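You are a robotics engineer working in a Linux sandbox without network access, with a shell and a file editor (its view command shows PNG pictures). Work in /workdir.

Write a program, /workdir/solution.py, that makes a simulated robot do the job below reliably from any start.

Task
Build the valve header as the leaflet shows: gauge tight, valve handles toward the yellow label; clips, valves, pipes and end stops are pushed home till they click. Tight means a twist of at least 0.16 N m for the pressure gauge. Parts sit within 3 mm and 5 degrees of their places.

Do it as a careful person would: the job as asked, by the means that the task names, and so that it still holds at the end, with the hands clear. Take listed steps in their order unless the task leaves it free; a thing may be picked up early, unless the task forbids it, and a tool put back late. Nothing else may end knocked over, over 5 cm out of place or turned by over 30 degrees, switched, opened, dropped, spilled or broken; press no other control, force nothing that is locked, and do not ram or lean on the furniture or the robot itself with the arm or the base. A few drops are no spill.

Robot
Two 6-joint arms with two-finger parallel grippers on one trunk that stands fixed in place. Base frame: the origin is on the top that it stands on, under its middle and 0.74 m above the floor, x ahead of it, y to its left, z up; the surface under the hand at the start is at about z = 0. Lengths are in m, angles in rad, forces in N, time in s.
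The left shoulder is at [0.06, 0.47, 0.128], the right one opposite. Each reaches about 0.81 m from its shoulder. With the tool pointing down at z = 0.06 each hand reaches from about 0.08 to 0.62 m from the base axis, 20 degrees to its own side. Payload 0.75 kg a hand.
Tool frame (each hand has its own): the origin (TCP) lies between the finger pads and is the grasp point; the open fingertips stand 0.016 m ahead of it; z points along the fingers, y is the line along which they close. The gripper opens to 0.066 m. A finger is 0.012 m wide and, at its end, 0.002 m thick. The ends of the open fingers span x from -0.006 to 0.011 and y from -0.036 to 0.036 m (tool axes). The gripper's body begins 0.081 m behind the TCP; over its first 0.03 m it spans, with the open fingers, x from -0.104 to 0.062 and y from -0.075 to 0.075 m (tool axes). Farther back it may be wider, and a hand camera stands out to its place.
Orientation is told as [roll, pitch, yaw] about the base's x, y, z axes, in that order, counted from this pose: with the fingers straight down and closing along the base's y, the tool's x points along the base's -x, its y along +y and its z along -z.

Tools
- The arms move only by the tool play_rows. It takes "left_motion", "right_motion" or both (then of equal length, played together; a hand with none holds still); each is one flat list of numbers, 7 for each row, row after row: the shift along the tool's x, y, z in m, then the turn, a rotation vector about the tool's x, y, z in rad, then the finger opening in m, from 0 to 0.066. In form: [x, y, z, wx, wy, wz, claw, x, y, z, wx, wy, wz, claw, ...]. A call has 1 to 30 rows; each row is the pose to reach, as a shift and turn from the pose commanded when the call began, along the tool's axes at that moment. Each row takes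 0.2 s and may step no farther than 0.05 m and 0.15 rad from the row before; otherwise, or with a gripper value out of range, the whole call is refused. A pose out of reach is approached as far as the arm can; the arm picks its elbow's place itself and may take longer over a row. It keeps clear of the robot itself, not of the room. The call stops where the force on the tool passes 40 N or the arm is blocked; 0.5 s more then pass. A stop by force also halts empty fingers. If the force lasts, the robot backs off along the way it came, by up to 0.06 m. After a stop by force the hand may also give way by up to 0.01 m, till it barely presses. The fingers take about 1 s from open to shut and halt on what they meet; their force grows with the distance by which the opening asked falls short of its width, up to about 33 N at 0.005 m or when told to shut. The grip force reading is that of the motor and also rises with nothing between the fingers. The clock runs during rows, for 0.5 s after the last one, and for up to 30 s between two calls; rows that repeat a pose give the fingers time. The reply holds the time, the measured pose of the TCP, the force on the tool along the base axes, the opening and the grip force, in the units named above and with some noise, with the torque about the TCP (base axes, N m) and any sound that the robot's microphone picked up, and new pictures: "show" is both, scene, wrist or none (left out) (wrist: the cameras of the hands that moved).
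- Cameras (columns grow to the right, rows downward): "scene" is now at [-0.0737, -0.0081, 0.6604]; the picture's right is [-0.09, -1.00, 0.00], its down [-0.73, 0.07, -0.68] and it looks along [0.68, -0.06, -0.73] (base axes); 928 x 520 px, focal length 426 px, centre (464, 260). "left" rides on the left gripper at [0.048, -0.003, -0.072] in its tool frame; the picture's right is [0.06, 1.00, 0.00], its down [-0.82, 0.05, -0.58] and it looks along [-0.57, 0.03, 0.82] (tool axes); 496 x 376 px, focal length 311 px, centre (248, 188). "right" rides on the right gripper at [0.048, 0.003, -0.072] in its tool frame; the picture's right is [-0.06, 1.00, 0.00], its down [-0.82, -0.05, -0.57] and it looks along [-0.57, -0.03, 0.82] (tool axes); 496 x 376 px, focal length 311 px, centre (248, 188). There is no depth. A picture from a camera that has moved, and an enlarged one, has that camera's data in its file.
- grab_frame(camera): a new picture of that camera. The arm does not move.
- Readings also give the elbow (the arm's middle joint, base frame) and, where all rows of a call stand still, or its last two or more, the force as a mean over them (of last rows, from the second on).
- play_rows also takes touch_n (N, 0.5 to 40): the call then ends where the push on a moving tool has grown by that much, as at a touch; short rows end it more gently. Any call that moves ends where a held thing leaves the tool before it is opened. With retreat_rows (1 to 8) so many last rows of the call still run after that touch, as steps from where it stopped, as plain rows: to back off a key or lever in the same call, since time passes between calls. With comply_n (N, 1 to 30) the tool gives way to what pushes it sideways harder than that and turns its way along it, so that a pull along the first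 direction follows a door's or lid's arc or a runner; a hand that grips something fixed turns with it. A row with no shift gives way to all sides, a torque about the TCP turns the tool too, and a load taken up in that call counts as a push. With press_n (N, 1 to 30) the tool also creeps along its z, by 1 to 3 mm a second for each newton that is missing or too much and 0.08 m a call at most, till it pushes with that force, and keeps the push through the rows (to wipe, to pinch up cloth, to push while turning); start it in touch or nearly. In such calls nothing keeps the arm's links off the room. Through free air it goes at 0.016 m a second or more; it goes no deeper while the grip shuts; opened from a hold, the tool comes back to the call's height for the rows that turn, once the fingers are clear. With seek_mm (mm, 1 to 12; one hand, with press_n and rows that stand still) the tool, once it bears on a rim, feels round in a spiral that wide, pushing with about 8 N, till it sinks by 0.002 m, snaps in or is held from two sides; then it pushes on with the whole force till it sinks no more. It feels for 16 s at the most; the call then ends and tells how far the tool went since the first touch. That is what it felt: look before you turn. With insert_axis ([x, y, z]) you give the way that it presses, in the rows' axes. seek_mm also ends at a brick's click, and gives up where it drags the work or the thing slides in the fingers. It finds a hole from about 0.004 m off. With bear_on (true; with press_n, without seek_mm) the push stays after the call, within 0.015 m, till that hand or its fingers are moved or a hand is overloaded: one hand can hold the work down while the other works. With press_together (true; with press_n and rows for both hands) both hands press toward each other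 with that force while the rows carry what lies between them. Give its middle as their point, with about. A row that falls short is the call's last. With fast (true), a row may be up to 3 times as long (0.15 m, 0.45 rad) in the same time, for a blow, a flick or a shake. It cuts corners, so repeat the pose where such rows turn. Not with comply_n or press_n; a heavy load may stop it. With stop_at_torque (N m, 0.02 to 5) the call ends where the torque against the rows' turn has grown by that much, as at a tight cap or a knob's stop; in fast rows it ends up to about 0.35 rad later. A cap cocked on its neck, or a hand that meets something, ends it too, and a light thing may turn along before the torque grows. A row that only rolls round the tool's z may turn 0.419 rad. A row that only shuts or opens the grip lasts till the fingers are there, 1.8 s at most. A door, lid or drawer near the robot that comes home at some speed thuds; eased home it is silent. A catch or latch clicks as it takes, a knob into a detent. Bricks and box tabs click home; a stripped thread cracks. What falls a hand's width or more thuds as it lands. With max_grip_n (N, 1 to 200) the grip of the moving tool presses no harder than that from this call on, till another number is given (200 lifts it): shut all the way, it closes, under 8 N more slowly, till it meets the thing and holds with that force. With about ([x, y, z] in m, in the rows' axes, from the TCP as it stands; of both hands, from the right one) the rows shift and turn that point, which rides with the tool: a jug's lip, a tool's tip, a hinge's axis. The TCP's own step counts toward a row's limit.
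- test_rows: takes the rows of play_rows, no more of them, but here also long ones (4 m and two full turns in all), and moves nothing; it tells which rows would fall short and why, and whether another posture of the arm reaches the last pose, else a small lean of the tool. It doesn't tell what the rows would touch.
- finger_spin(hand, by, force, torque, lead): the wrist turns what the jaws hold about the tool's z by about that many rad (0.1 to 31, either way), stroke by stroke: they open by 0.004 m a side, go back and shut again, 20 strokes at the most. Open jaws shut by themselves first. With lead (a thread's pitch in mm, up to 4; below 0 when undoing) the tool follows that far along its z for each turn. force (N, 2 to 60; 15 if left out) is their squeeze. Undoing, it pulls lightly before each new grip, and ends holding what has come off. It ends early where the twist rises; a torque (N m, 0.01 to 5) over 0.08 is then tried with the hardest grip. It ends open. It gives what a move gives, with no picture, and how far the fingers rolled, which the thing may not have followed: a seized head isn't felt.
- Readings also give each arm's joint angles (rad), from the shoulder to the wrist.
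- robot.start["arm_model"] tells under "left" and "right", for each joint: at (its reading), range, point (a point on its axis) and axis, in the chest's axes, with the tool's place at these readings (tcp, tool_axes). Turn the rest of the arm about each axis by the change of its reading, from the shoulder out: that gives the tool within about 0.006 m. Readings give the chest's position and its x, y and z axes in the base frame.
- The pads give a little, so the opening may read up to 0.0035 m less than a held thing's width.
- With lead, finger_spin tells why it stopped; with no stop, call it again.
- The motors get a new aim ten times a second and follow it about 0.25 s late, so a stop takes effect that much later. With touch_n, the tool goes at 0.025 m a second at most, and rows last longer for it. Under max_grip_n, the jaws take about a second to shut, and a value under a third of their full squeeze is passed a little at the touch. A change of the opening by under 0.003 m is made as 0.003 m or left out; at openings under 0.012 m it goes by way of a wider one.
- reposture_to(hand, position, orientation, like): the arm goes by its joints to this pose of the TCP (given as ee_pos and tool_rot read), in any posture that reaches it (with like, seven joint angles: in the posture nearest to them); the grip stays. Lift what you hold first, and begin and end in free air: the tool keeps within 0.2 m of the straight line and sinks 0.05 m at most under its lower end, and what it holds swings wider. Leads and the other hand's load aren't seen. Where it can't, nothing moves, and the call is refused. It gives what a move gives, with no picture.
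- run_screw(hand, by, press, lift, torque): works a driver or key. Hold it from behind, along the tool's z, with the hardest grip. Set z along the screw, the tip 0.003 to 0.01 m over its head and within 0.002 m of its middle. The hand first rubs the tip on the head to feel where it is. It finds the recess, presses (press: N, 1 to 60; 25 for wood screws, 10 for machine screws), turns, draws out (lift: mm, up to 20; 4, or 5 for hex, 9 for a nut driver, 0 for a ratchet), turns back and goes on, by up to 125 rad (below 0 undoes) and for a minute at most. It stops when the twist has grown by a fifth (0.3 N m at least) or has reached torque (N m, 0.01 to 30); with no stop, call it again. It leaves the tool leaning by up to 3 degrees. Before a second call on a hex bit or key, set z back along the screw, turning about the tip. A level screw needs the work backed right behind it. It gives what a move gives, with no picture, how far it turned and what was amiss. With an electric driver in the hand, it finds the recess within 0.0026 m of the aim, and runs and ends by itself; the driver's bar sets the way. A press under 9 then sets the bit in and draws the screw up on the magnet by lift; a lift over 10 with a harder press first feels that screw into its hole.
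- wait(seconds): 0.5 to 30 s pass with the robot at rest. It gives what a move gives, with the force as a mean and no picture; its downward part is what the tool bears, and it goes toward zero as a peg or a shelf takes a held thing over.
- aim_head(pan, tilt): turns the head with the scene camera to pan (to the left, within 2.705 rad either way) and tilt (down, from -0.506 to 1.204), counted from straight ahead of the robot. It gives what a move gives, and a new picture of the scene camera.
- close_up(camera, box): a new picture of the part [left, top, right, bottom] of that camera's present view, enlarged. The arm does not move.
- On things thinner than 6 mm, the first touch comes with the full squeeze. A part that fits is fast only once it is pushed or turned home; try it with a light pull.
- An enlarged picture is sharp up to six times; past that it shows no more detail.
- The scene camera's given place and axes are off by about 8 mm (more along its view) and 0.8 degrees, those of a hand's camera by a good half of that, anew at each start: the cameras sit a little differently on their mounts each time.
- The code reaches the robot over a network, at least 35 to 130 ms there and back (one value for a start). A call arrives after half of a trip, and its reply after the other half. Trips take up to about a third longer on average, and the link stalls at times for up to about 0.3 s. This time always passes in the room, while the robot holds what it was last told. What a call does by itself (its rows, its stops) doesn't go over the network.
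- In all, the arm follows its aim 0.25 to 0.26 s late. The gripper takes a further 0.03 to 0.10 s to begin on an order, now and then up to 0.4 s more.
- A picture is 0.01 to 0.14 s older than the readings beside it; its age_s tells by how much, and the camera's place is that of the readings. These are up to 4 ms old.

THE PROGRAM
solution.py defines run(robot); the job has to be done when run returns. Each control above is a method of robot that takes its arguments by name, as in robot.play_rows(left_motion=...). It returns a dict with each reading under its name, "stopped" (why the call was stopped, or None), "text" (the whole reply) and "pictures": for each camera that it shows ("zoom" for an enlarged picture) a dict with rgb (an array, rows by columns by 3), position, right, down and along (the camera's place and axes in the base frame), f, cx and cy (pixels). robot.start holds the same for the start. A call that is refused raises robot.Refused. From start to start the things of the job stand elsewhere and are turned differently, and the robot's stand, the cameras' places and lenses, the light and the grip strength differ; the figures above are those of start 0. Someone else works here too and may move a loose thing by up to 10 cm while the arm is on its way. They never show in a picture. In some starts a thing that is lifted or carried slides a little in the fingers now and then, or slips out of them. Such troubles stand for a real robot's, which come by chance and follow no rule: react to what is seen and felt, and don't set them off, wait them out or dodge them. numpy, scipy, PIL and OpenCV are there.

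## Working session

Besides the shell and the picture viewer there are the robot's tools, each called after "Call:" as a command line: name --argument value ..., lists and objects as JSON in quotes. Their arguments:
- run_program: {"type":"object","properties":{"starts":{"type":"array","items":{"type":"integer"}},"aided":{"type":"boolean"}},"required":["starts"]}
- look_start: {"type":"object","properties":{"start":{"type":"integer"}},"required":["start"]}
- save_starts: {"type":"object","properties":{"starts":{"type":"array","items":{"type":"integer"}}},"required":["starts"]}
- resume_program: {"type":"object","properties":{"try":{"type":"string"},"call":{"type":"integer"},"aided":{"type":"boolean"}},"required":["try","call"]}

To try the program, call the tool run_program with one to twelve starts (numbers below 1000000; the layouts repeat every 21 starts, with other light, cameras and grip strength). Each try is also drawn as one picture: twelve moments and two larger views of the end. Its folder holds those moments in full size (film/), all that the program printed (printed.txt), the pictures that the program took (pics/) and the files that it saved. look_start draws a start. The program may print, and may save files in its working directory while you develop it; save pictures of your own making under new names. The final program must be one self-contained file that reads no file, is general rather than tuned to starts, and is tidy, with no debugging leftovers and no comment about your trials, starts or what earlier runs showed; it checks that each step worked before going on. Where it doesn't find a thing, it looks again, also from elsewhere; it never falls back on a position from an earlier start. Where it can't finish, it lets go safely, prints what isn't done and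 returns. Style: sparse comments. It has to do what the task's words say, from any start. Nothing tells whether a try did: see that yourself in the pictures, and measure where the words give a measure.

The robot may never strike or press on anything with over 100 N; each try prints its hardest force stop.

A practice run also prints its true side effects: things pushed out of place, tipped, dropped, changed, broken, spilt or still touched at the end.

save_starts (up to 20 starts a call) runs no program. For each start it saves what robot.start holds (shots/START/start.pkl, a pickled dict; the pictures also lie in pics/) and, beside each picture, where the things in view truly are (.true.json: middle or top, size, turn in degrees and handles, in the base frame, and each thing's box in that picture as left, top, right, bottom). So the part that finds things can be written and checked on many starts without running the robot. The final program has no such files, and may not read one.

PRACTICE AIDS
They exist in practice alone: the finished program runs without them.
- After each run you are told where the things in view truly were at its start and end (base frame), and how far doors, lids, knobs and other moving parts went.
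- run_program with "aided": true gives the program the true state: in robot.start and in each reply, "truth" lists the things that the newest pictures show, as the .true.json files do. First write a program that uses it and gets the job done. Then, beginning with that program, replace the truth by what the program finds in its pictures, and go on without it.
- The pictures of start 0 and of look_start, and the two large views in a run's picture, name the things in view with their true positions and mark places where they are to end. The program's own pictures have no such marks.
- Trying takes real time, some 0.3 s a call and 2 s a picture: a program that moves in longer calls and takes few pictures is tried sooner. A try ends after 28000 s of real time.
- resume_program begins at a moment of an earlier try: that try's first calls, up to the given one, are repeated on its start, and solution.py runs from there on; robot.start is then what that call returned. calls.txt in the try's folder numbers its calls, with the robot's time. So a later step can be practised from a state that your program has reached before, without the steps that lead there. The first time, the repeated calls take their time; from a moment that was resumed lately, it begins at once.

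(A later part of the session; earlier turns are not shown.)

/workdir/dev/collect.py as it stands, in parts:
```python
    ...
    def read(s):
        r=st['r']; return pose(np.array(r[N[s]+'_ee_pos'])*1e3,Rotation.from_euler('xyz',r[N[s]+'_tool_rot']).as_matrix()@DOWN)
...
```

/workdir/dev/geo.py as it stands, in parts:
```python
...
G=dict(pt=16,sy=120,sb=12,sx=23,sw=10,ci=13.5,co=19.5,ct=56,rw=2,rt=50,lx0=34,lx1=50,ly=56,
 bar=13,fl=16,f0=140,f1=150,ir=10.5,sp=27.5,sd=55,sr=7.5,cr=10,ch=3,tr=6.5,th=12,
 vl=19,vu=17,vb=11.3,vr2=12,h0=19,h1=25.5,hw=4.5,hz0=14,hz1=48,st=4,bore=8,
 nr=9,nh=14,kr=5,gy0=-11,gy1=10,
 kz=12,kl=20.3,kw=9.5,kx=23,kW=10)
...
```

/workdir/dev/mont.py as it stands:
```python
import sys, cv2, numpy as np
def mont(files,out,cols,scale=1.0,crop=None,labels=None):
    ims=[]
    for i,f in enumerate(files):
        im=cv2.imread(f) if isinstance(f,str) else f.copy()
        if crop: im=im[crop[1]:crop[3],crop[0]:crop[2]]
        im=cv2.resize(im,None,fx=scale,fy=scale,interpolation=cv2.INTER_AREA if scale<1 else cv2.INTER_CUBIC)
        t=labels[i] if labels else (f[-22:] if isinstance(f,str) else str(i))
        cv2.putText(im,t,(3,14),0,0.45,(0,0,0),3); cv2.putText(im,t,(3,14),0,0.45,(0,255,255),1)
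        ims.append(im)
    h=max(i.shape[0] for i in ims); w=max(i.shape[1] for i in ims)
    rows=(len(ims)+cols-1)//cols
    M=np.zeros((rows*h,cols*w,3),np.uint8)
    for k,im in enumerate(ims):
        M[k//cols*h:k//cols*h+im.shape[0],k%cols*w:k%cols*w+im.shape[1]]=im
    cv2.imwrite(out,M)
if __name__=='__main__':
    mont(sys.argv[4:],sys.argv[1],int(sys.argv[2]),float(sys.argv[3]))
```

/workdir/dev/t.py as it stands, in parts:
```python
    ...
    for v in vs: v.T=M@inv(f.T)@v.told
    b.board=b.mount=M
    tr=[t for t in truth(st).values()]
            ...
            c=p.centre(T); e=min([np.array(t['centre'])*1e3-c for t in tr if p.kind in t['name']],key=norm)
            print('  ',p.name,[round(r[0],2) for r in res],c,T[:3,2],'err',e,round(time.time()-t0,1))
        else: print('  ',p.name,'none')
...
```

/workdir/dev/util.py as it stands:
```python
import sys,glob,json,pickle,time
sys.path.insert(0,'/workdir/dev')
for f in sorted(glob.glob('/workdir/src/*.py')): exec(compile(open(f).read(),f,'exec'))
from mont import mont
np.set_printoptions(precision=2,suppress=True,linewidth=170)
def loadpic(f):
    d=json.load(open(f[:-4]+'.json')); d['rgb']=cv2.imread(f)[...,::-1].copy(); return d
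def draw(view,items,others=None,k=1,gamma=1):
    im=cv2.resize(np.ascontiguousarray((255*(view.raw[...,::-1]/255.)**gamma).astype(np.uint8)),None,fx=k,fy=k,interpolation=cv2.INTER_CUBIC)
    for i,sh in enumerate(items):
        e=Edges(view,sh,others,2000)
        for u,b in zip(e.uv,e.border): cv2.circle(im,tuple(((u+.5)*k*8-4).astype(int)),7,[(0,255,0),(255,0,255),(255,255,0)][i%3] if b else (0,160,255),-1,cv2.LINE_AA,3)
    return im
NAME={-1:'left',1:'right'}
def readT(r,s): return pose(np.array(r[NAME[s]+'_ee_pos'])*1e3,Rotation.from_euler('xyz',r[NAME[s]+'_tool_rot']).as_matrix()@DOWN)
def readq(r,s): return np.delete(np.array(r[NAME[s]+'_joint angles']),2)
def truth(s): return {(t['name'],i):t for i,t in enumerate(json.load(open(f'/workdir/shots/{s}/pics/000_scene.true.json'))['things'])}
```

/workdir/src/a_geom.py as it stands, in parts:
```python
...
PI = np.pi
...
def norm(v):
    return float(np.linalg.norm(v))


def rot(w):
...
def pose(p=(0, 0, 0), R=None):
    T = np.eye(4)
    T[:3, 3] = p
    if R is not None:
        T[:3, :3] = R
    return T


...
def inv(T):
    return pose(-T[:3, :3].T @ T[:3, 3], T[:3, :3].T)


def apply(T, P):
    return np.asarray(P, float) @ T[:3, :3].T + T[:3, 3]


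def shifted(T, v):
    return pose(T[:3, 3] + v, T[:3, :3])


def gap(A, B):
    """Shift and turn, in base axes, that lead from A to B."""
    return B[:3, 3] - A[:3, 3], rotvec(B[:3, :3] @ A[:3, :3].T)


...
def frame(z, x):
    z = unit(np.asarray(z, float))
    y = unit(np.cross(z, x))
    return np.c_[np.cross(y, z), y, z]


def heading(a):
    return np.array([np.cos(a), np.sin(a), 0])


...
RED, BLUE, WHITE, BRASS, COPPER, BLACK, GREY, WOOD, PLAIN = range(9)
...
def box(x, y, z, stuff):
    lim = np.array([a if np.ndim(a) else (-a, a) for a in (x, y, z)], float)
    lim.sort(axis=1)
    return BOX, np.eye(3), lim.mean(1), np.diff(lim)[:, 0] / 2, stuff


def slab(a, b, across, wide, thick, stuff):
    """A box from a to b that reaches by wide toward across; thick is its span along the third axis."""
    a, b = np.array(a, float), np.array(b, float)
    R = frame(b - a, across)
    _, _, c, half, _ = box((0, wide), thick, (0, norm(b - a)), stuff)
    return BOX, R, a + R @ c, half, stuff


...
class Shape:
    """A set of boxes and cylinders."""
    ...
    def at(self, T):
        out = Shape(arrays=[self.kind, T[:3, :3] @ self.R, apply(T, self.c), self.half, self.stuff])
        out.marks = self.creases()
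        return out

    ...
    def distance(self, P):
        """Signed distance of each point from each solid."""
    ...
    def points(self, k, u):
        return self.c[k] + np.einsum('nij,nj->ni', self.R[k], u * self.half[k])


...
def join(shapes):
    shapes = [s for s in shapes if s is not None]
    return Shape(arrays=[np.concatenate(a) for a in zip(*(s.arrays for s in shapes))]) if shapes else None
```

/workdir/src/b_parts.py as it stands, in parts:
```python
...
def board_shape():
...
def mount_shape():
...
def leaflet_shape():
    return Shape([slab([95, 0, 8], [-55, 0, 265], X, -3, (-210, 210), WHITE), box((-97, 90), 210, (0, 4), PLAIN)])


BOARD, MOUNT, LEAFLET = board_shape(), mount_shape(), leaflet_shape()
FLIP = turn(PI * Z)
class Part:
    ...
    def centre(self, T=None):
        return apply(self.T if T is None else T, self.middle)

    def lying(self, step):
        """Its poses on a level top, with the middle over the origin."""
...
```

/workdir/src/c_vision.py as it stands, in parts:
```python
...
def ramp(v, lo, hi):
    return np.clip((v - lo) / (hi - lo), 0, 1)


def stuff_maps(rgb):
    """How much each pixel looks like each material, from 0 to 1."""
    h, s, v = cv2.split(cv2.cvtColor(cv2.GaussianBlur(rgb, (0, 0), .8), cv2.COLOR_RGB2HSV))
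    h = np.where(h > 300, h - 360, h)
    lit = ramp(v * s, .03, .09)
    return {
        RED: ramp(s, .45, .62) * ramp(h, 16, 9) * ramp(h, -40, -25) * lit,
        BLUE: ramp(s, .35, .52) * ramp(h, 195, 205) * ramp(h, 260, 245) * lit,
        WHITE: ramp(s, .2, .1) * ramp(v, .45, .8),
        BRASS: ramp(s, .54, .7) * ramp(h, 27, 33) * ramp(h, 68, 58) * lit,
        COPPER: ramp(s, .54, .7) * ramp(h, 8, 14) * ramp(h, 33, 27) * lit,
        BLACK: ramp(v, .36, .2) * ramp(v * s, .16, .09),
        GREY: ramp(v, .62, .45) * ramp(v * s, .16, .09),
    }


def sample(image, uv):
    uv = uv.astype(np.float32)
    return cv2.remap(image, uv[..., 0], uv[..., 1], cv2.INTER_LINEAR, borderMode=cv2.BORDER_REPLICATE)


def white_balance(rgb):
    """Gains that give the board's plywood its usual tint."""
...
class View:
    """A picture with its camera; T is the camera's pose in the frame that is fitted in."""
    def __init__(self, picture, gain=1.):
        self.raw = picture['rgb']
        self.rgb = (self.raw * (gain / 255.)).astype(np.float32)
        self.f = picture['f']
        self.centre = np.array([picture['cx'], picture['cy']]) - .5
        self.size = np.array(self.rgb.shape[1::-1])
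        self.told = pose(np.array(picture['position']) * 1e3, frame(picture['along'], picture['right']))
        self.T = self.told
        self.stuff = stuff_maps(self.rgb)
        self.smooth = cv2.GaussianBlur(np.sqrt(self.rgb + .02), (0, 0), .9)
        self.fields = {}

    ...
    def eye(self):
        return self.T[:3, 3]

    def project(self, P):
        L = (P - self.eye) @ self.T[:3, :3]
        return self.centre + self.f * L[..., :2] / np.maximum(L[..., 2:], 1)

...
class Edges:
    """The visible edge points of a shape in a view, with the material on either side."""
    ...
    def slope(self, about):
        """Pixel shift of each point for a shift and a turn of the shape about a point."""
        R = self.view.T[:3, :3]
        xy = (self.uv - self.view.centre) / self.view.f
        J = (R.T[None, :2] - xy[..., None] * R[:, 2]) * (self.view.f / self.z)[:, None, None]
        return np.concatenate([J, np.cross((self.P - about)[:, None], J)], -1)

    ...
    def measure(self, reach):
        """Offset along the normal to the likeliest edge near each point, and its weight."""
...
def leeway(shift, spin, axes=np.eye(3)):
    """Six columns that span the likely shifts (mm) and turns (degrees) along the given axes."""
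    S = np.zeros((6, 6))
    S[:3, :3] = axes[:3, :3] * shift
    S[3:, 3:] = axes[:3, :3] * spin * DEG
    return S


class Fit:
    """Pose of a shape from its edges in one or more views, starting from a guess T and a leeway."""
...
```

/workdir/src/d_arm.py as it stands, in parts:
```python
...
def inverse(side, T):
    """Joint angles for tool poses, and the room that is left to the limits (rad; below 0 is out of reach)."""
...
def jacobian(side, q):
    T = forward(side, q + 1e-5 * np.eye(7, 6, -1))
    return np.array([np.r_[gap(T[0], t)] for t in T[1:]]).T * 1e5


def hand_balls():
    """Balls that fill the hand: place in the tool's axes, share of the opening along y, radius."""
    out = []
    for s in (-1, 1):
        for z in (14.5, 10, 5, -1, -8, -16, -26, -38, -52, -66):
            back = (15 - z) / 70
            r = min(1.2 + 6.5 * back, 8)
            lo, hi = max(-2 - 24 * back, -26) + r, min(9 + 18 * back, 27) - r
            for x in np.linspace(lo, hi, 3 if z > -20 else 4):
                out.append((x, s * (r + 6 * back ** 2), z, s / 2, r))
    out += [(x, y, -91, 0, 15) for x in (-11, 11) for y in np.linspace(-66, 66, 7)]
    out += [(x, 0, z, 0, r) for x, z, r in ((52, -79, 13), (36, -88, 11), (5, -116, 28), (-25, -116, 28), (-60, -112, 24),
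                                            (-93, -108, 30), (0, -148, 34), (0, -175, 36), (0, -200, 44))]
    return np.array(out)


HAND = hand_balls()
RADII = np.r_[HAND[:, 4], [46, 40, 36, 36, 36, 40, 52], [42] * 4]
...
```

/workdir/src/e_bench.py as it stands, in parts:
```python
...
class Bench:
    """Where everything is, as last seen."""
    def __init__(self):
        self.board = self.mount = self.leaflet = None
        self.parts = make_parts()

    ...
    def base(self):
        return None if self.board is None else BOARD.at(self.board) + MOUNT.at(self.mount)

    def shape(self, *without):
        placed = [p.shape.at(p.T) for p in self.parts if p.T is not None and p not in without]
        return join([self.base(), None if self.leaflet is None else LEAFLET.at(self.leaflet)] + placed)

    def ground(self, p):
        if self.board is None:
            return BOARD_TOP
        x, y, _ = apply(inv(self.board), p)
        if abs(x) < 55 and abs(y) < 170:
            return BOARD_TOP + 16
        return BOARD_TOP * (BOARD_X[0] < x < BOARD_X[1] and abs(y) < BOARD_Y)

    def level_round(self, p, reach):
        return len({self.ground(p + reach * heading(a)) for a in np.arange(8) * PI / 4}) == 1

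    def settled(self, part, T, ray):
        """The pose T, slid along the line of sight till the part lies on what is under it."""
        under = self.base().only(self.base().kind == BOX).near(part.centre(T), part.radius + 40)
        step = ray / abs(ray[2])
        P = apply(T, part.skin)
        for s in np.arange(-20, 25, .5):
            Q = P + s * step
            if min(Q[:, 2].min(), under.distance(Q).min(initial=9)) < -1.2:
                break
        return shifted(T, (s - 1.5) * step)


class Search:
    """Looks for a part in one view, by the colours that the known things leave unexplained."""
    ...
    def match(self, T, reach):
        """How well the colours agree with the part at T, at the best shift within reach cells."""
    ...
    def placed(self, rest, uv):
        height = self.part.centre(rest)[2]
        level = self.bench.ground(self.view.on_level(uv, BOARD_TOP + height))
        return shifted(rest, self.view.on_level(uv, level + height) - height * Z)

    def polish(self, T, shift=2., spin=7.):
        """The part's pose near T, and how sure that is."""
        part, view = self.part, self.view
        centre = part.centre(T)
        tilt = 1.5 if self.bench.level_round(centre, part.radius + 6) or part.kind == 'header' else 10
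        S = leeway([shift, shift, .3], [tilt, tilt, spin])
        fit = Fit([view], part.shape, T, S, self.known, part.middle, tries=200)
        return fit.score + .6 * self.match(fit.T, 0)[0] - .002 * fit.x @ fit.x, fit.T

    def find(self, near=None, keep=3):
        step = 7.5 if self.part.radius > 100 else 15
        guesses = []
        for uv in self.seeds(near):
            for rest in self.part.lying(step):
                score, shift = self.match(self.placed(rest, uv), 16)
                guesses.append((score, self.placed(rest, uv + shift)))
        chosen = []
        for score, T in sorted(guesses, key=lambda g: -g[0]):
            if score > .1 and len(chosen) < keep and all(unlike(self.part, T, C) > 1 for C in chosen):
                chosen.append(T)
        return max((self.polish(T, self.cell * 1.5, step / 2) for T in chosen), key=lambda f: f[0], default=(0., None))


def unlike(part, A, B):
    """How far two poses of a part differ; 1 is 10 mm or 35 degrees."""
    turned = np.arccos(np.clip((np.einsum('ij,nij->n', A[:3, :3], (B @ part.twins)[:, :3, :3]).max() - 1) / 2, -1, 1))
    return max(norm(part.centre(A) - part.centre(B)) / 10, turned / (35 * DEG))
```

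View /workdir/view/a.png

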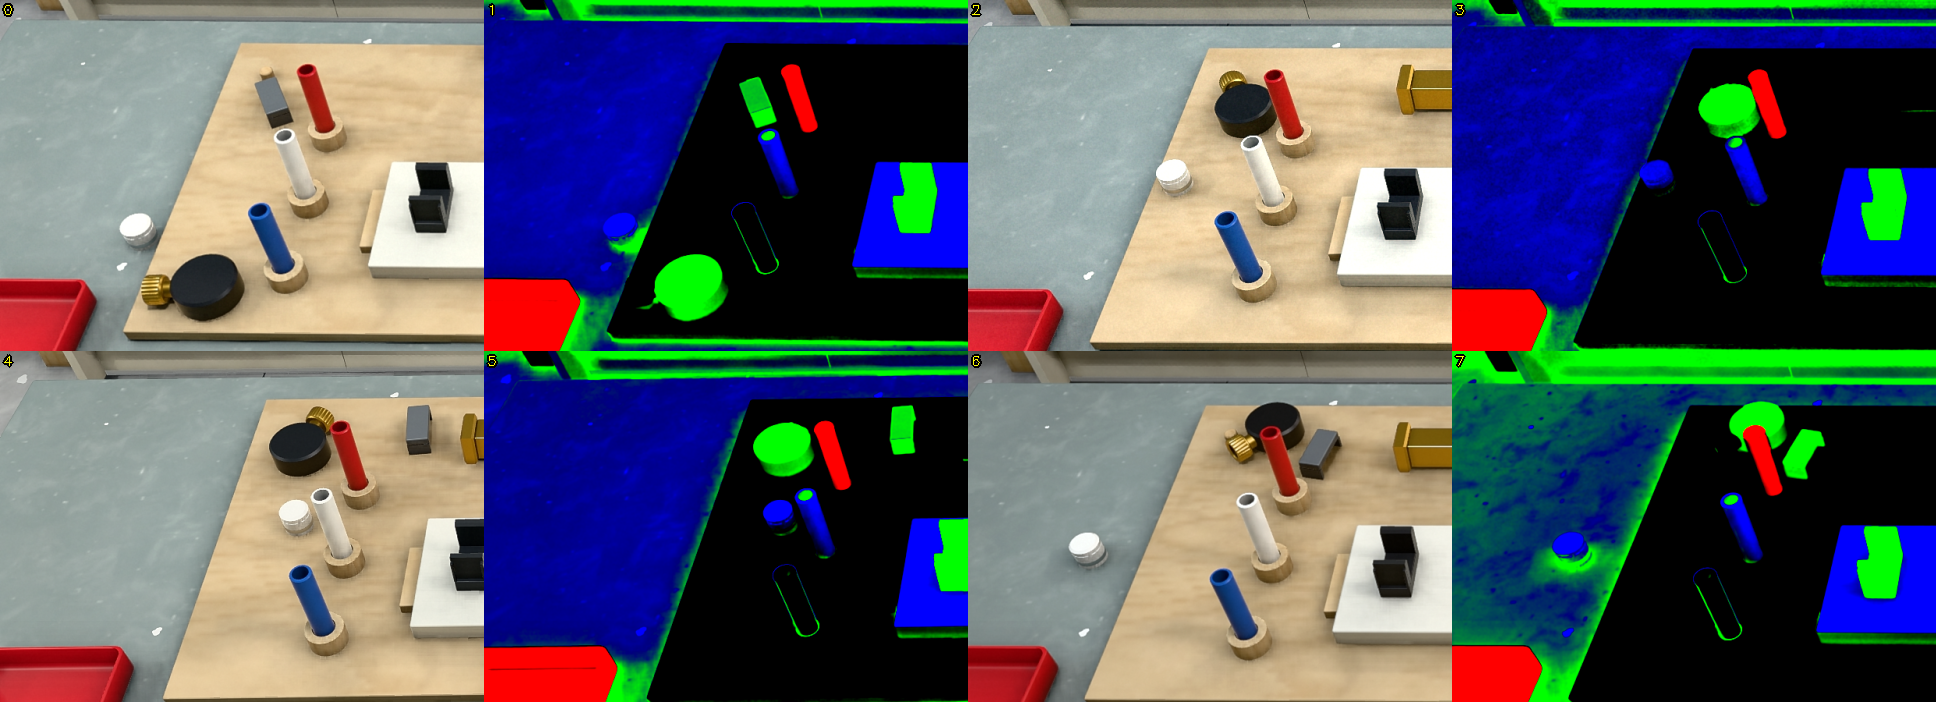

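```bash
cd /workdir; cat > dev/t2.py <<'EOF'
exec(open("/workdir/dev/util.py").read())
pts={13:dict(table=(60,150),shadow=(140,400),top=(175,287),side=(178,308),clip=(348,120),plate=(560,330),pipe=(383,220)),14:dict(table=(60,150),shadow=(135,410),top=(262,218),side=(265,238),plate=(560,330),pipe=(378,230)),
15:dict(table=(60,150),shadow=(190,410),top=(377,205),side=(380,226),clip=(537,95),plate=(600,330),pipe=(425,225)),16:dict(table=(60,150),shadow=(130,410),top=(152,246),side=(155,268),clip=(455,120),plate=(560,330),pipe=(372,230))}
for st in pts:
    log=pickle.load(open(f'/workdir/runs/012_start{st}/log.pkl','rb')); t0=time.time()
    gain=white_balance(log[3]['r']['pictures']['zoom']['rgb'])
    v=View(log[3]['r']['pictures']['zoom'],gain); im=cv2.blur(v.rgb,(5,5))
    print(st,' | '.join(f"{k} g{im[y,x,1]:.2f} {im[y,x,0]/im[y,x,1]:.2f} {im[y,x,2]/im[y,x,1]:.2f}" for k,(x,y) in pts[st].items()))
EOF
python3 dev/t2.py
```

```text
13 table g0.66 0.91 0.98 | shadow g0.56 0.93 0.97 | top g1.02 0.99 0.97 | side g0.54 1.00 0.95 | clip g0.48 0.94 1.03 | plate g0.98 1.00 0.95 | pipe g0.78 1.03 0.92
14 table g0.66 0.89 0.99 | shadow g0.54 0.93 0.99 | top g1.08 1.03 0.92 | side g0.70 1.06 0.88 | plate g1.01 0.99 0.96 | pipe g0.81 1.04 0.92
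15 table g0.64 0.91 0.97 | shadow g0.50 0.92 0.98 | top g0.97 1.00 0.97 | side g0.61 1.08 0.87 | clip g0.45 0.94 1.03 | plate g0.90 0.99 0.95 | pipe g0.74 1.04 0.91
16 table g0.57 0.90 0.99 | shadow g0.50 0.94 0.99 | top g1.00 0.98 0.99 | side g0.53 1.00 0.96 | clip g0.41 0.94 1.04 | plate g0.88 1.00 0.95 | pipe g0.74 1.04 0.93
```

```bash
cd /workdir; python3 - <<'EOF'
s=open('src/c_vision.py').read()
a=s.index('def stuff_maps'); b=s.index('def sample')
s=s[:a]+'''def stuff_maps(rgb):
    """How much each pixel looks like each material, from 0 to 1."""
    rgb = cv2.GaussianBlur(rgb, (0, 0), .8)
    h, s, v = cv2.split(cv2.cvtColor(rgb, cv2.COLOR_RGB2HSV))
    r, g, b = cv2.split(rgb + .005)
    h = np.where(h > 300, h - 360, h)
    lit = ramp(v * s, .03, .09)
    return {
        RED: ramp(s, .45, .62) * ramp(h, 16, 9) * ramp(h, -40, -25) * lit,
        BLUE: ramp(s, .35, .52) * ramp(h, 195, 205) * ramp(h, 260, 245) * lit,
        WHITE: ramp(s, .25, .14) * ramp(v, .38, .65) * ramp(r / g, .92, .98),
        BRASS: ramp(s, .54, .7) * ramp(h, 27, 33) * ramp(h, 68, 58) * lit,
        COPPER: ramp(s, .54, .7) * ramp(h, 8, 14) * ramp(h, 33, 27) * lit,
        BLACK: ramp(v, .38, .22) * ramp(v * s, .16, .09),
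        GREY: ramp(v, .66, .52) * ramp(v * s, .16, .09) * np.maximum(ramp(b / g, .99, 1.025), ramp(v, .45, .3)),
    }


'''+s[b:]
s=s.replace("self.rgb = (self.raw * (gain / 255.)).astype(np.float32)","self.rgb = np.minimum(self.raw * (gain / 255.), 1).astype(np.float32)")
open('src/c_vision.py','w').write(s)
s=open('src/b_parts.py').read()
s=s.replace('''BOARD, MOUNT, LEAFLET = board_shape(), mount_shape(), leaflet_shape()''','''def tray_shape():
    walls = [box(*spans, (0, 26), RED) for a in (-1, 1) for spans in (((56 * a, 60 * a), 60), (60, (56 * a, 60 * a)))]
    return Shape([box(60, 60, (0, 3), RED)] + walls)


BOARD, MOUNT, LEAFLET, TRAY = board_shape(), mount_shape(), leaflet_shape(), tray_shape()''')
open('src/b_parts.py','w').write(s)
s=open('src/e_bench.py').read()
s=s.replace("self.board = self.mount = self.leaflet = None","self.board = self.mount = None\n        self.clutter = []")
s=s.replace("[self.base(), None if self.leaflet is None else LEAFLET.at(self.leaflet)] + placed","[self.base()] + self.clutter + placed")
s=s.replace('''        for s in np.arange(-20, 25, .5):
            Q = P + s * step
            if min(Q[:, 2].min(), under.distance(Q).min(initial=9)) < -1.2:
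                break
        return shifted(T, (s - 1.5) * step)''','''        for s in np.arange(P[:, 2].min() + 1, -30, -.5):
            if under.distance(P + s * step).min(initial=9) > -1.3:
                break
        return shifted(T, (s - 1) * step)''')
s=s.replace('''            for rest in self.part.lying(step):
                score, shift = self.match(self.placed(rest, uv), 16)
                guesses.append((score, self.placed(rest, uv + shift)))
        chosen = []
        for score, T in sorted(guesses, key=lambda g: -g[0]):
            if score > .1 and len(chosen) < keep and all(unlike(self.part, T, C) > 1 for C in chosen):
                chosen.append(T)
        return max((self.polish(T, self.cell * 1.5, step / 2) for T in chosen), key=lambda f: f[0], default=(0., None))''','''            for rest in self.part.lying(step):
                score, shift = self.match(self.placed(rest, uv), 16)
                guesses.append((score, self.placed(rest, uv + shift)))
        guesses.sort(key=lambda g: -g[0])
        chosen = []
        for score, T in guesses:
            alike = [C for C in chosen if norm(C[2, :3] - T[2, :3]) < .1]
            if score > max(.08, .55 * guesses[0][0]) and len(alike) < keep and all(unlike(self.part, T, C) > 1 for C in chosen):
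                chosen.append(T)
        return max((self.polish(T, self.cell * 1.5, step / 2) for T in chosen), key=lambda f: f[0], default=(0., None))''')
s=s.replace("def find(self, near=None, keep=3):","def find(self, near=None, keep=2):")
open('src/e_bench.py','w').write(s)
s=open('dev/t.py').read()
s=s.replace("b.board=b.mount=M","b.board=b.mount=M; b.clutter=[TRAY.at(M@pose([-125,445,-14]))]").replace("[round(r[0],2) for r in res]","np.array([r[0] for r in res])").replace("print('  ',p.name,np","(p.kind!='pipe') and print('  ',p.name,np")
open('dev/t.py','w').write(s)
EOF
python3 dev/t.py
```

```text
13 [1.06 1.05 1.  ] mount 0.88 [435.67  42.86  13.99] [ 1.   -0.01  0.  ] 0.39240431785583496
   header [0.75 0.61] [622.14  -1.21  30.18] [ 0.01 -0.    1.  ] err [ 0.86 -5.79  8.82] 0.8
   blue valve [0.   0.83] [ 338.53 -166.66   26.07] [-1.    0.04  0.02] err [ 1.47 -5.34 -2.07] 0.3
   white valve [0.06 0.72] [506.95 -86.35  26.99] [0.29 0.96 0.05] err [-1.95  1.35 -2.99] 0.8
   red valve [0.   0.78] [ 595.18 -255.74   25.5 ] [0.83 0.55 0.  ] err [-1.18  4.74 -1.5 ] 0.2
   gauge [0.78 0.  ] [351.42 347.68  28.12] [ 0.08 -1.    0.06] err [ 1.58  3.32 -3.12] 0.5
   first clip [0.79 0.67] [557.75 342.09  26.11] [0. 0. 1.] err [ 0.25 -0.09 -2.11] 1.1
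   second clip [0.   0.67] [ 507.31 -241.21   26.13] [0.01 0.   1.  ] err [ 1.69  0.21 -2.13] 1.0
   blue stop [0.   0.78] [ 441.79 -267.76   24.57] [0.01 0.   1.  ] err [0.21 0.76 0.43] 0.1
   white stop [0.6  0.38] [418.02 421.51  10.56] [-0. -0.  1.] err [-0.02 -0.51  0.44] 0.4
   red stop [0.   0.84] [ 346.76 -352.91   10.55] [ 0. -0.  1.] err [0.24 0.91 0.45] 0.1
14 [1.24 1.09 1.  ] mount 0.8 [427.56  40.86  14.  ] [ 1. -0.  0.] 0.541142463684082
   header [0.83 0.71] [573.66  46.85  30.2 ] [0.01 0.   1.  ] err [ 1.34 -5.85  8.8 ] 0.9
   blue valve [0.   0.81] [ 398.15 -173.06   25.75] [-0.22  0.97  0.01] err [-3.15 -0.94 -1.75] 0.3
   white valve [0.29 0.66] [ 451.31 -246.27   25.7 ] [0.7  0.71 0.01] err [-2.31  4.27 -1.7 ] 0.9
   red valve [0.   0.86] [ 516.76 -149.96   25.42] [-0.98  0.22 -0.  ] err [ 0.24 -4.04 -1.42] 0.2
   gauge [0.91 0.  ] [557.95 338.78  26.05] [-0.86 -0.51  0.  ] err [ 4.05  2.22 -1.05] 0.8
   first clip [0.61 0.61] [ 537.04 -205.16   26.24] [0.01 0.01 1.  ] err [ 0.96  0.16 -2.24] 1.2
   second clip [0.61 0.57] [618.36  32.1   21.74] [-0.02  0.03 -1.  ] err [17.64  0.9  -5.74] 1.2
   blue stop [0.   0.99] [ 489.09 -337.2    10.55] [ 0. -0.  1.] err [-0.09  1.2   0.45] 0.1
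   white stop [0.76 0.3 ] [473.92 377.2   24.53] [-0.  0.  1.] err [ 0.08 -0.2   0.47] 0.5
   red stop [0.   0.87] [ 551.27 -281.55   25.21] [ 0.06 -0.02  1.  ] err [ 0.73  0.55 -0.21] 0.1
15 [1.   1.02 1.  ] mount 0.86 [428.79   7.26  14.04] [1.   0.01 0.  ] 0.4875013828277588
   header [0.8  0.62] [574.06  -2.82  30.43] [ 0.01 -0.    1.  ] err [ 0.94 -6.18  8.57] 0.8
   blue valve [0.   0.86] [ 326.78 -242.35   25.37] [ 0.76 -0.64  0.06] err [ 5.22  3.35 -1.37] 0.2
   white valve [0.   0.69] [ 621.7  -145.41   25.57] [-0.46 -0.89  0.  ] err [ 4.3  -2.59 -1.57] 1.0
   red valve [0.   0.71] [ 519.8  -179.     25.64] [-0.29 -0.96  0.  ] err [ 5.2  -2.   -1.64] 0.3
   gauge [0.85 0.  ] [575.6  295.38  26.25] [-0.97  0.25 -0.01] err [ 3.4  -1.38 -1.25] 1.5
   first clip [0.77 0.82] [ 444.45 -221.05   26.23] [0.01 0.01 1.  ] err [ 0.55  0.05 -2.23] 1.2
   second clip [0.77 0.25] [594.3  194.07  26.45] [ 0.02 -0.    1.  ] err [ 0.7  -0.07 -2.45] 1.2
   blue stop [0.   0.96] [ 686.61 -278.99   10.55] [ 0. -0.  1.] err [-1.61  0.99  0.45] 0.1
   white stop [0.7 0.4] [487.96 283.69  24.53] [-0. -0.  1.] err [ 0.04 -0.69  0.47] 0.4
   red stop [0.   0.93] [ 326.54 -365.95   11.36] [-0.   -0.07  1.  ] err [ 0.46 -0.05 -0.36] 0.2
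16 [1.   1.03 1.06] mount 0.88 [422.12  42.9   14.  ] [ 1.   -0.01  0.  ] 0.49599528312683105
   header [0.81 0.68] [572.8   46.67  30.32] [0.01 0.   1.  ] err [ 2.2  -5.67  8.68] 1.0
   blue valve [0.69 0.7 ] [308.62 -24.35  20.8 ] [0.93 0.17 0.33] err [ 0.38  4.35 -0.8 ] 0.5
   white valve [0.   0.78] [ 426.45 -217.45   25.57] [-0.99 -0.12  0.01] err [ 1.55 -4.55 -1.57] 1.1
   red valve [0.57 0.73] [513.83 -72.26  26.58] [0.44 0.9  0.04] err [-1.83  2.26 -2.58] 0.4
   gauge [0.68 0.  ] [598.1  322.87  26.34] [ 0.8  -0.61 -0.01] err [ 0.9   3.13 -1.34] 1.5
   first clip [0.75 0.68] [570.85 270.15  26.36] [ 0.01 -0.    1.  ] err [ 2.15  0.85 -2.36] 1.1
   second clip [0.36 0.67] [ 558.65 -244.04   26.44] [0.02 0.   1.  ] err [ 2.35  0.04 -2.44] 1.1
   blue stop [0.   0.93] [ 335.95 -274.73   28.22] [ 0.5  -0.33 -0.8 ] err [ 2.05 -0.27 -3.22] 0.1
   white stop [0.74 0.32] [468.   450.35  10.55] [-0. -0.  1.] err [ 0.   -0.35  0.45] 0.4
   red stop [0.   0.79] [ 640.21 -130.76   25.07] [0.09 0.   1.  ] err [ 1.79  0.76 -0.07] 0.1
```

```bash
cd /workdir; cat > dev/geo5.py <<'EOF'
exec(open("/workdir/dev/geo2.py").read().rsplit("\nif __"+"name__",1)[0])
def fing(g,w=66):
    s=[]
    for a in (-1,1):
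        y=w/2+g['y0']
        s.append(box((g['xa'],g['xb']),(a*y,a*(y+g['tt'])),(g['tz']-3,g['tz']),BLACK))
        s.append(slab([g['xa'],a*y,g['tz']],[g['xc'],a*(y+g['yc']),-40],X,6,(0,-a*1.2),BLACK))
        s.append(slab([g['xb'],a*(y+g['tt']),g['tz']],[g['xd'],a*(y+g['yd']),-30],-X,6,(0,-a*1.2),BLACK))
    return Shape(s)
LENS={s:pose([48,s*3,-72],frame([-.5749,-s*.0343,.8175],[-s*.0598,.9982,0])) for s in (-1,1)}
G.update(xa=-1.5,xb=8,tt=1.2,tz=15,xc=-20,xd=21,yd=11,yc=5,y0=0)
gs=[]
for st in (13,14,15,16):
    log=pickle.load(open(f'/workdir/runs/012_start{st}/log.pkl','rb'))
    for s in (-1,1):
        es=[e for e in log if e['tag']=='fingers' and e['side']==s]
        vs=[(View(e['r']['pictures'][NAME[s]]),e['r'][NAME[s]+'_width']*1e3) for e in es]
        for v,w in vs: v.T=LENS[s]
        f=Fit([vs[0][0]],fing(G,vs[0][1]),np.eye(4),leeway(2.5,.3),tries=300); gs.append([vs,f.T])
print([w for v,w in gs[0][0]])
keys=['xa','xb','tt','tz','xc','xd','yd','yc','y0']; S=leeway(3,.3); xs=np.zeros((len(gs),6))
for g,x in zip(gs,xs): x[:3]=g[1][:3,3]/3
for reach in (10,8,8,6,5,4,3,3,2,2):
    rows=[];offs=[];ms=[];n=len(keys)+6*len(gs)
    for gi,(vs,_) in enumerate(gs):
        m=S@xs[gi]; T=pose(m[:3],rot(m[3:])); gs[gi][1]=T
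        for v,w in vs:
            e=Edges(v,fing(G,w).at(T),None,600)
            J=np.zeros((e.count,n)); J[:,len(keys)+6*gi:len(keys)+6*gi+6]=np.einsum('ni,nij->nj',e.n,e.slope(T[:3,3])@S)
            for i,k in enumerate(keys): J[:,i]=((v.project(apply(T,fing({**G,k:G[k]+.05},w).points(e.k,e.u)))-e.uv)*e.n).sum(1)/.05
            o,m=e.measure(reach); rows.append(J);offs.append(o);ms.append(m*e.border)
    J,o,m=map(np.concatenate,(rows,offs,ms)); st=np.zeros(n); P=np.r_[np.full(len(keys),.1),np.ones(6*len(gs))*3]; x0=np.r_[np.zeros(len(keys)),xs.ravel()]
    for _ in range(6):
        r=o-J@st; w=m/(1+(r/(reach/2))**2)**2; H=J.T@(w[:,None]*J)+np.diag(P); st=np.linalg.solve(H,J.T@(w*o)-P*x0)
    for i,k in enumerate(keys): G[k]+=st[i]
    xs+=st[len(keys):].reshape(-1,6)
print({k:round(float(G[k]),2) for k in keys},np.sqrt((w*r*r).sum()/w.sum())); print((xs@S.T)*[1,1,1,57,57,57])
mont([draw(v,[fing(G,w).at(g[1])],gamma=.5) for g in gs[2:4] for v,w in g[0]],'/workdir/view/a.png',4,.95)
EOF
python3 dev/geo5.py
```

```text
[66.0, 40.0, 24.0, 8.0]
{'xa': -1.41, 'xb': 8.33, 'tt': 1.37, 'tz': 13.54, 'xc': -20.73, 'xd': 16.94, 'yd': 21.16, 'yc': 5.4, 'y0': -0.01} 0.3055065982465052
[[-0.81  3.79 -4.03 -0.06 -0.39  0.14]
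 [-7.37  2.38  2.08 -0.02 -0.23 -0.04]
 [ 2.79  1.46 -2.7   0.12 -0.07 -0.04]
 [ 2.14  0.06  2.46  0.03  0.27 -0.06]
 [ 1.72  2.72 10.32  0.03  0.12  0.3 ]
 [ 3.37  2.39 -2.31  0.24  0.24 -0.16]
 [-1.13  0.41 -2.72  0.14  0.17 -0.06]
 [-0.78  0.75  2.39 -0.28 -0.07 -0.13]]
```

View /workdir/view/a.png

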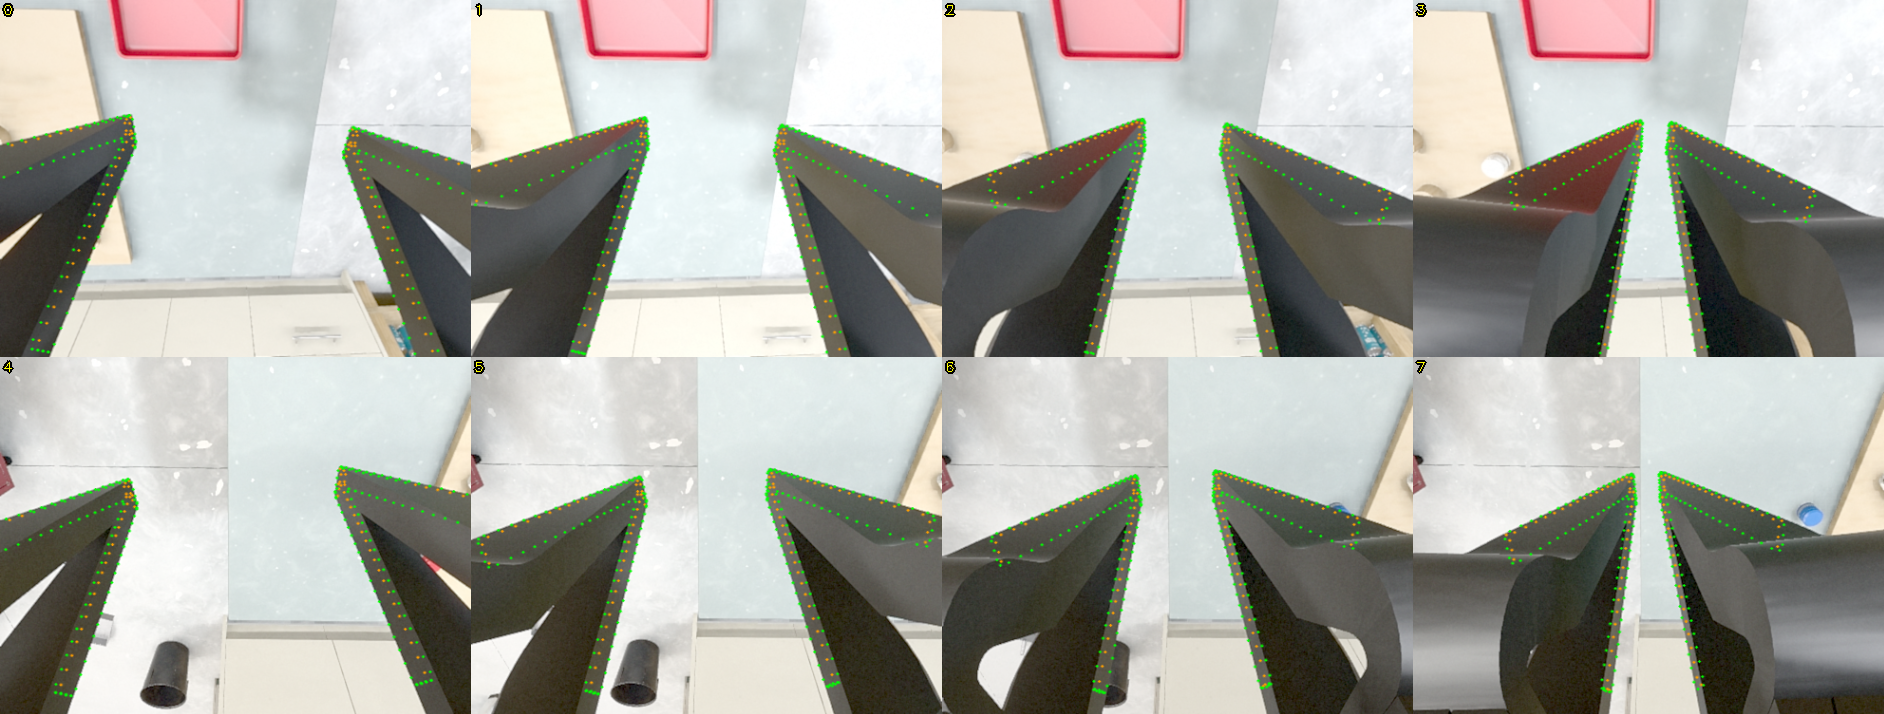

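```bash
cd /workdir; python3 - <<'EOF'
s=open('src/d_arm.py').read()
a=s.index('def hand_balls'); b=s.index('HAND = hand_balls')
s=s[:a]+'''def lens(side):
    """The hand camera's stated pose in the tool's axes."""
    return pose([48, 3 * side, -72], frame([-.5749, -.0343 * side, .8175], [-.0598 * side, .9982, 0]))


def finger_shape(opening, filled=True):
    s = []
    for a in (-1, 1):
        y = a * opening / 2
        s += [box((-1.9, 7.8), (y, y + 1.37 * a), (12, 15), BLACK),
              slab([-1.9, y, 15], [-21.2, y + 5.4 * a, -38.5], X, 6, (0, -1.2 * a), BLACK),
              slab([7.8, y + 1.37 * a, 15], [16.4, y + 21.2 * a, -28.5], -X, 6, (0, -1.2 * a), BLACK)]
        if filled:
            for b in (6, 14, 24, 36, 50, 66):
                span = (y + a * (.1 * b + 1), y + a * min(1 + .45 * b, 25))
                s.append(box((max(-1 - .36 * b, -25), 7 + .25 * b), span, (15 - b, 7 - 1.15 * b), BLACK))
    return Shape(s)


GRIPPER = Shape([box(20, 75, (-101, -81), BLACK), box((-40, 25), 22, (-135, -101), BLACK), box((44, 60), 8, (-88, -73), BLACK),
                 box((-115, -40), 21, (-130, -90), BLACK), box(25, 30, (-210, -135), BLACK)])


def hand_balls():
    """Balls that fill the hand: place in the tool's axes, share of the opening along y, radius."""
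    out = []
    for s, b in itertools.product((-1, 1), (1, 5, 10, 16, 23, 31, 41, 53, 67, 82)):
        inner, outer = .08 * b, min(1.6 + .45 * b, 26)
        r = (outer - inner) / 2
        for x in np.linspace(max(-2 - .36 * b, -27) + .8 * r, min(8 + .25 * b, 27) - .8 * r, 3):
            out.append((x, s * (inner + r), 15.5 - b, s / 2, r))
    out += [(x, y, -91, 0, 15) for x in (-11, 11) for y in np.linspace(-66, 66, 7)]
    out += [(x, 0, z, 0, r) for x, z, r in ((52, -79, 13), (36, -88, 11), (5, -116, 28), (-25, -116, 28), (-60, -112, 24),
                                            (-93, -108, 30), (0, -148, 34), (0, -175, 36), (0, -200, 44))]
    return np.array(out)


'''+s[b:]
open('src/d_arm.py','w').write(s)
s=open('src/e_bench.py').read()
s=s.replace('''    def level_round(self, p, reach):
        return len({self.ground(p + reach * heading(a)) for a in np.arange(8) * PI / 4}) == 1
''','''    def straddles(self, part, T):
        """Whether a part at T hangs so far over an edge that it may have tipped."""
        c = part.centre(T)
        return len({self.ground(c + .6 * (p - c)) for p in apply(T, part.skin[::7])}) > 1
''')
s=s.replace('''        centre = part.centre(T)
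        tilt = 1.5 if self.bench.level_round(centre, part.radius + 6) or part.kind == 'header' else 10
''','''        tilt = 10 if self.bench.straddles(part, T) and part.radius < 100 else 1.5
''')
open('src/e_bench.py','w').write(s)
EOF
cat > dev/bias.py <<'EOF'
exec(open("/workdir/dev/util.py").read())
out=[]
for st,my in {13:50,14:50,15:0,16:50}.items():
    log=pickle.load(open(f'/workdir/runs/012_start{st}/log.pkl','rb'))
    gain=white_balance(log[3]['r']['pictures']['zoom']['rgb'])
    vs=[View(log[2]['r']['pictures']['scene'],gain)]+[View(log[i]['r']['pictures']['zoom'],gain) for i in (3,4)]
    b=Bench(); M=pose([425,my,14]); f=Fit(vs[:1],BOARD+MOUNT,M,leeway(10,.8)); f=Fit(vs[1:],BOARD+MOUNT,f.T,leeway(3,.3))
    for v in vs: v.T=M@inv(f.T)@v.told
    b.board=b.mount=M; b.clutter=[TRAY.at(M@pose([-125,445,-14]))]
    for p in b.parts:
        if p.kind=='pipe': p.T=M@pose([HOLDER_X[p.colour],235,0]); continue
        sc,T=max([Search(v,b,p).find() for v in vs[1:]],key=lambda r:r[0]); p.T=b.settled(p,T,p.centre(T)-vs[0].eye)
    W=b.shape()
    for s in (-1,1):
        es=[e for e in log if e['tag']=='fingers' and e['side']==s]
        v=View(es[0]['r']['pictures'][NAME[s]]); v.T=lens(s)
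        f=Fit([v],finger_shape(66,False),np.eye(4),leeway(4,.3)); L=inv(f.T)@lens(s)
        looks=[e for e in log if e['tag']=='look' and e['side']==s and e['r']['pictures']]
        gain=white_balance(np.concatenate([e['r']['pictures'][NAME[s]]['rgb'] for e in looks[:3]]))
        sc=[]
        for e in looks:
            v=View(e['r']['pictures'][NAME[s]],gain); Tr=v.told@inv(lens(s)); v.T=Tr@L
            fs=[Fit([v],W,np.eye(4),leeway(7,2),finger_shape(66).at(Tr),about=Tr[:3,3]) for _ in range(2)]
            f=max(fs,key=lambda f:f.score); Tt=inv(f.T)@Tr; sc.append(f.score)
            out.append(dict(st=st,s=s,Tr=Tr,Tt=Tt,score=f.score,cov=f.cov,dir=np.sign(inverse(s,e['cmd'])[0]-e['q0']),q=inverse(s,Tr)[0]))
        print(st,s,L[:3,3],np.array(sc))
pickle.dump(out,open('/workdir/dev/bias.pkl','wb'))
EOF
time python3 dev/bias.py
```

```text
13 -1 [ 48.02  -6.84 -66.71] [0.38 0.44 0.45 0.44 0.6  0.5  0.47 0.57 0.51 0.5  0.49 0.58 0.46 0.49 0.42 0.55 0.5  0.57 0.53 0.42 0.41 0.44]
13 1 [ 54.66   0.82 -72.79] [0.41 0.39 0.41 0.42 0.42 0.43 0.43 0.44 0.47 0.51 0.48 0.46 0.42 0.43 0.43 0.43 0.4  0.42 0.35 0.46 0.41 0.43]
14 -1 [ 44.72  -4.6  -67.92] [0.26 0.42 0.51 0.44 0.54 0.54 0.43 0.52 0.51 0.51 0.43 0.55 0.41 0.42 0.46 0.47 0.54 0.49 0.44 0.5  0.45 0.53]
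14 1 [ 45.62   3.01 -72.96] [0.46 0.42 0.42 0.39 0.43 0.45 0.42 0.46 0.5  0.48 0.48 0.44 0.46 0.45 0.42 0.45 0.39 0.43 0.39 0.47 0.44 0.33]
15 -1 [ 45.9   -5.62 -81.51] [0.33 0.48 0.42 0.42 0.55 0.57 0.45 0.56 0.52 0.53 0.48 0.57 0.43 0.41 0.42 0.48 0.56 0.49 0.45 0.44 0.52 0.57]
15 1 [ 44.41   0.67 -68.25] [0.43 0.44 0.42 0.42 0.47 0.44 0.44 0.38 0.45 0.43 0.42 0.43 0.46 0.47 0.43 0.38 0.43 0.4  0.45 0.43 0.44 0.38]
16 -1 [ 48.78  -3.55 -67.83] [0.37 0.45 0.47 0.37 0.57 0.48 0.44 0.51 0.54 0.49 0.47 0.51 0.45 0.52 0.47 0.52 0.5  0.49 0.52 0.43 0.43 0.42]
16 1 [ 48.23   2.55 -73.07] [0.46 0.41 0.42 0.4  0.46 0.49 0.46 0.44 0.47 0.49 0.49 0.48 0.42 0.41 0.45 0.41 0.39 0.44 0.38 0.46 0.47 0.39]
real	1m52.206s
user	1m50.274s
sys	0m2.131s
```

```bash
cd /workdir; cat > dev/t2.py <<'EOF'
exec(open("/workdir/dev/util.py").read())
np.set_printoptions(precision=1)
D=pickle.load(open('/workdir/dev/bias.pkl','rb'))
K=np.array([1,1,1,57.3,57.3,57.3])
for st in (13,14,15,16):
  for s in (-1,1):
    d=[x for x in D if x['st']==st and x['s']==s and x['score']>.36]
    y=np.array([np.r_[gap(x['Tr'],x['Tt'])] for x in d]); Js=np.array([jacobian(s,x['q']) for x in d])
    def feats(x,J,mode):
        T=x['Tr']; g=-(J[2]-100*np.cross(J[3:].T,T[:3,2])[:,2])/1e3
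        W=np.zeros((6,6)); W[:3,:3]=np.eye(3); W[3:,3:]=np.eye(3)/57.3; W[:3,3:]=np.cross(np.eye(3),T[:3,3]-[425,0,14]).T/57.3
        Tl=np.zeros((6,6)); Tl[:3,:3]=T[:3,:3]; Tl[3:,3:]=T[:3,:3]/57.3
        F=[J/57.3*2,W*[8,8,5,.1,.1,.5],Tl*[1,1,1,.3,.3,.3]]
        if mode>0: F.append((J*g/57.3)[:,1:5]*[2,2,10,10])
        if mode>1: F.append(J*x['dir']/57.3*.5)
        if mode>2: F.append(J*np.sign(g)*(abs(g)>.01)/57.3*.5)
        if mode>3: F.append(J*(x['q']-[.9,.4,1.3,0,1.2,0])/57.3)
        return np.hstack(F)
    print(st,s,'raw mean',y.mean(0)*K,'sd',y.std(0)*K)
    for mode in (0,1,2,4):
        A=np.concatenate([feats(x,J,mode) for x,J in zip(d,Js)]); w=np.tile(K*[1,1,1,4,4,4],len(d))/.7
        Aw=A*w[:,None]; H=np.linalg.inv(Aw.T@Aw+np.eye(A.shape[1])); c=H@Aw.T@(y.ravel()*w)
        r=(y.ravel()-A@c).reshape(-1,6)
        loo=np.array([np.linalg.solve(np.eye(6)-A[6*i:6*i+6]@H@Aw[6*i:6*i+6].T*w[:6],r[i]) for i in range(len(d))])
        print('    mode',mode,'loo',np.sqrt((loo**2).mean(0))*K, *([ 'off',c[:6]*2,'g',c[18:22]*[2,2,10,10],'dir',(c[22:28]*.5).round(2).tolist()] if mode==2 else []))
EOF
python3 dev/t2.py | cut -c1-200
```

```text
13 -1 raw mean [ 1.5  3.4  0.4  0.4  1.1 -1.1] sd [2.  2.  1.7 0.8 0.7 0.5]
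    mode 0 loo [1.4 0.5 1.5 0.2 0.6 0.2]
    mode 1 loo [1.4 0.5 1.8 0.2 0.6 0.2]
    mode 2 loo [1.4 0.6 1.9 0.2 0.6 0.2] off [-0.5  0.4 -0.3  0.4  2.1 -1.3] g [-1.3 -0.1 -2.6 -0.2] dir [0.02, -0.0, -0.03, -0.03, -0.01, -0.05]
    mode 4 loo [1.6 0.7 1.9 0.2 0.6 0.2]
13 1 raw mean [ 0.5  3.  -2.  -0.6 -1.6  3.9] sd [1.5 1.2 1.  0.5 0.5 0.3]
    mode 0 loo [0.9 0.8 0.9 0.3 0.4 0.3]
    mode 1 loo [1.  0.7 0.9 0.3 0.4 0.3]
    mode 2 loo [1.  0.8 1.  0.3 0.4 0.2] off [ 1.1  1.3 -0.3 -1.5 -0.8 -2.6] g [-0.9 -0.6 -5.2  1.7] dir [0.05, -0.01, -0.04, -0.02, -0.05, -0.12]
    mode 4 loo [1.  0.8 1.  0.3 0.4 0.3]
14 -1 raw mean [ 3.   4.8 -3.8  4.  -0.6 -2.8] sd [2.8 2.1 2.9 0.7 0.5 0.8]
    mode 0 loo [0.7 0.6 1.5 0.4 0.4 0.1]
    mode 1 loo [0.7 0.6 1.5 0.4 0.5 0.1]
    mode 2 loo [0.7 0.6 1.6 0.4 0.5 0.1] off [ 0.6  2.2  0.  -3.1  2.6 -1.4] g [-3.2 -1.7 -1.6  0.4] dir [-0.01, 0.01, 0.02, -0.05, -0.02, 0.03]
    mode 4 loo [0.7 0.6 1.6 0.4 0.5 0.2]
14 1 raw mean [ 0.4 -1.3 -1.6 -0.9 -0.3  3.9] sd [1.  1.  0.7 0.6 0.6 0.3]
    mode 0 loo [0.5 0.8 0.9 0.3 0.1 0.3]
    mode 1 loo [0.5 0.8 0.9 0.3 0.1 0.3]
    mode 2 loo [0.5 0.8 0.9 0.3 0.1 0.3] off [ 0.1  0.3  0.5 -0.8  0.4 -3.7] g [-0.2 -1.1 -1.7  2.6] dir [0.03, -0.02, 0.0, -0.01, 0.01, -0.11]
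    mode 4 loo [0.5 0.8 1.  0.3 0.1 0.2]
15 -1 raw mean [-0.6  1.   3.7 -3.   2.8  3.5] sd [3.4 1.5 4.1 0.4 0.5 0.5]
    mode 0 loo [0.7 0.8 0.8 0.3 0.4 0.2]
    mode 1 loo [0.7 0.8 0.7 0.3 0.4 0.2]
    mode 2 loo [0.8 0.8 0.8 0.3 0.4 0.2] off [-1.2  1.5 -1.2  4.   0.7  2. ] g [-2.1 -0.5 -3.4 -1.5] dir [0.03, 0.0, -0.01, -0.07, -0.06, -0.12]
    mode 4 loo [0.8 0.8 0.8 0.3 0.5 0.2]
15 1 raw mean [-1.2  2.2  1.9  2.1 -0.2  1.3] sd [1.6 1.3 1.4 0.5 0.6 0.3]
    mode 0 loo [0.7 0.7 0.9 0.3 0.3 0.2]
    mode 1 loo [0.7 0.7 0.9 0.4 0.3 0.2]
    mode 2 loo [0.7 0.8 1.  0.3 0.3 0.2] off [-0.5  0.3 -0.7  1.6 -1.1 -2.1] g [ 0.1  0.3 -0.2  1.6] dir [0.02, -0.0, -0.0, -0.07, -0.08, -0.08]
    mode 4 loo [0.7 0.7 1.  0.3 0.3 0.2]
16 -1 raw mean [-0.7 -0.4  0.7 -1.   0.4  0.3] sd [1.8 0.9 1.4 0.3 0.7 0.2]
    mode 0 loo [1.4 0.6 0.9 0.3 0.5 0.2]
    mode 1 loo [1.3 0.6 0.9 0.3 0.5 0.2]
    mode 2 loo [1.3 0.6 0.9 0.3 0.6 0.2] off [-0.7 -0.1 -0.7  1.1 -0.2 -0.8] g [-0.1  1.8  2.3  3.6] dir [0.02, 0.0, -0.01, -0.01, 0.0, -0.1]
    mode 4 loo [1.3 0.7 0.8 0.3 0.6 0.2]
16 1 raw mean [ 0.1 -0.5 -2.3 -2.3 -1.2  0.8] sd [1.5 1.7 1.5 0.2 0.3 0.4]
    mode 0 loo [0.8 1.1 0.8 0.2 0.2 0.3]
    mode 1 loo [0.8 1.1 0.9 0.2 0.2 0.3]
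    mode 2 loo [0.8 1.  0.9 0.2 0.2 0.2] off [ 0.9  0.8 -0.5 -2.6  0.8  0.4] g [-0.1 -1.4 -1.1  0.1] dir [-0.0, 0.01, 0.02, -0.04, -0.01, -0.16]
    mode 4 loo [1.  1.1 0.9 0.2 0.3 0.2]
```

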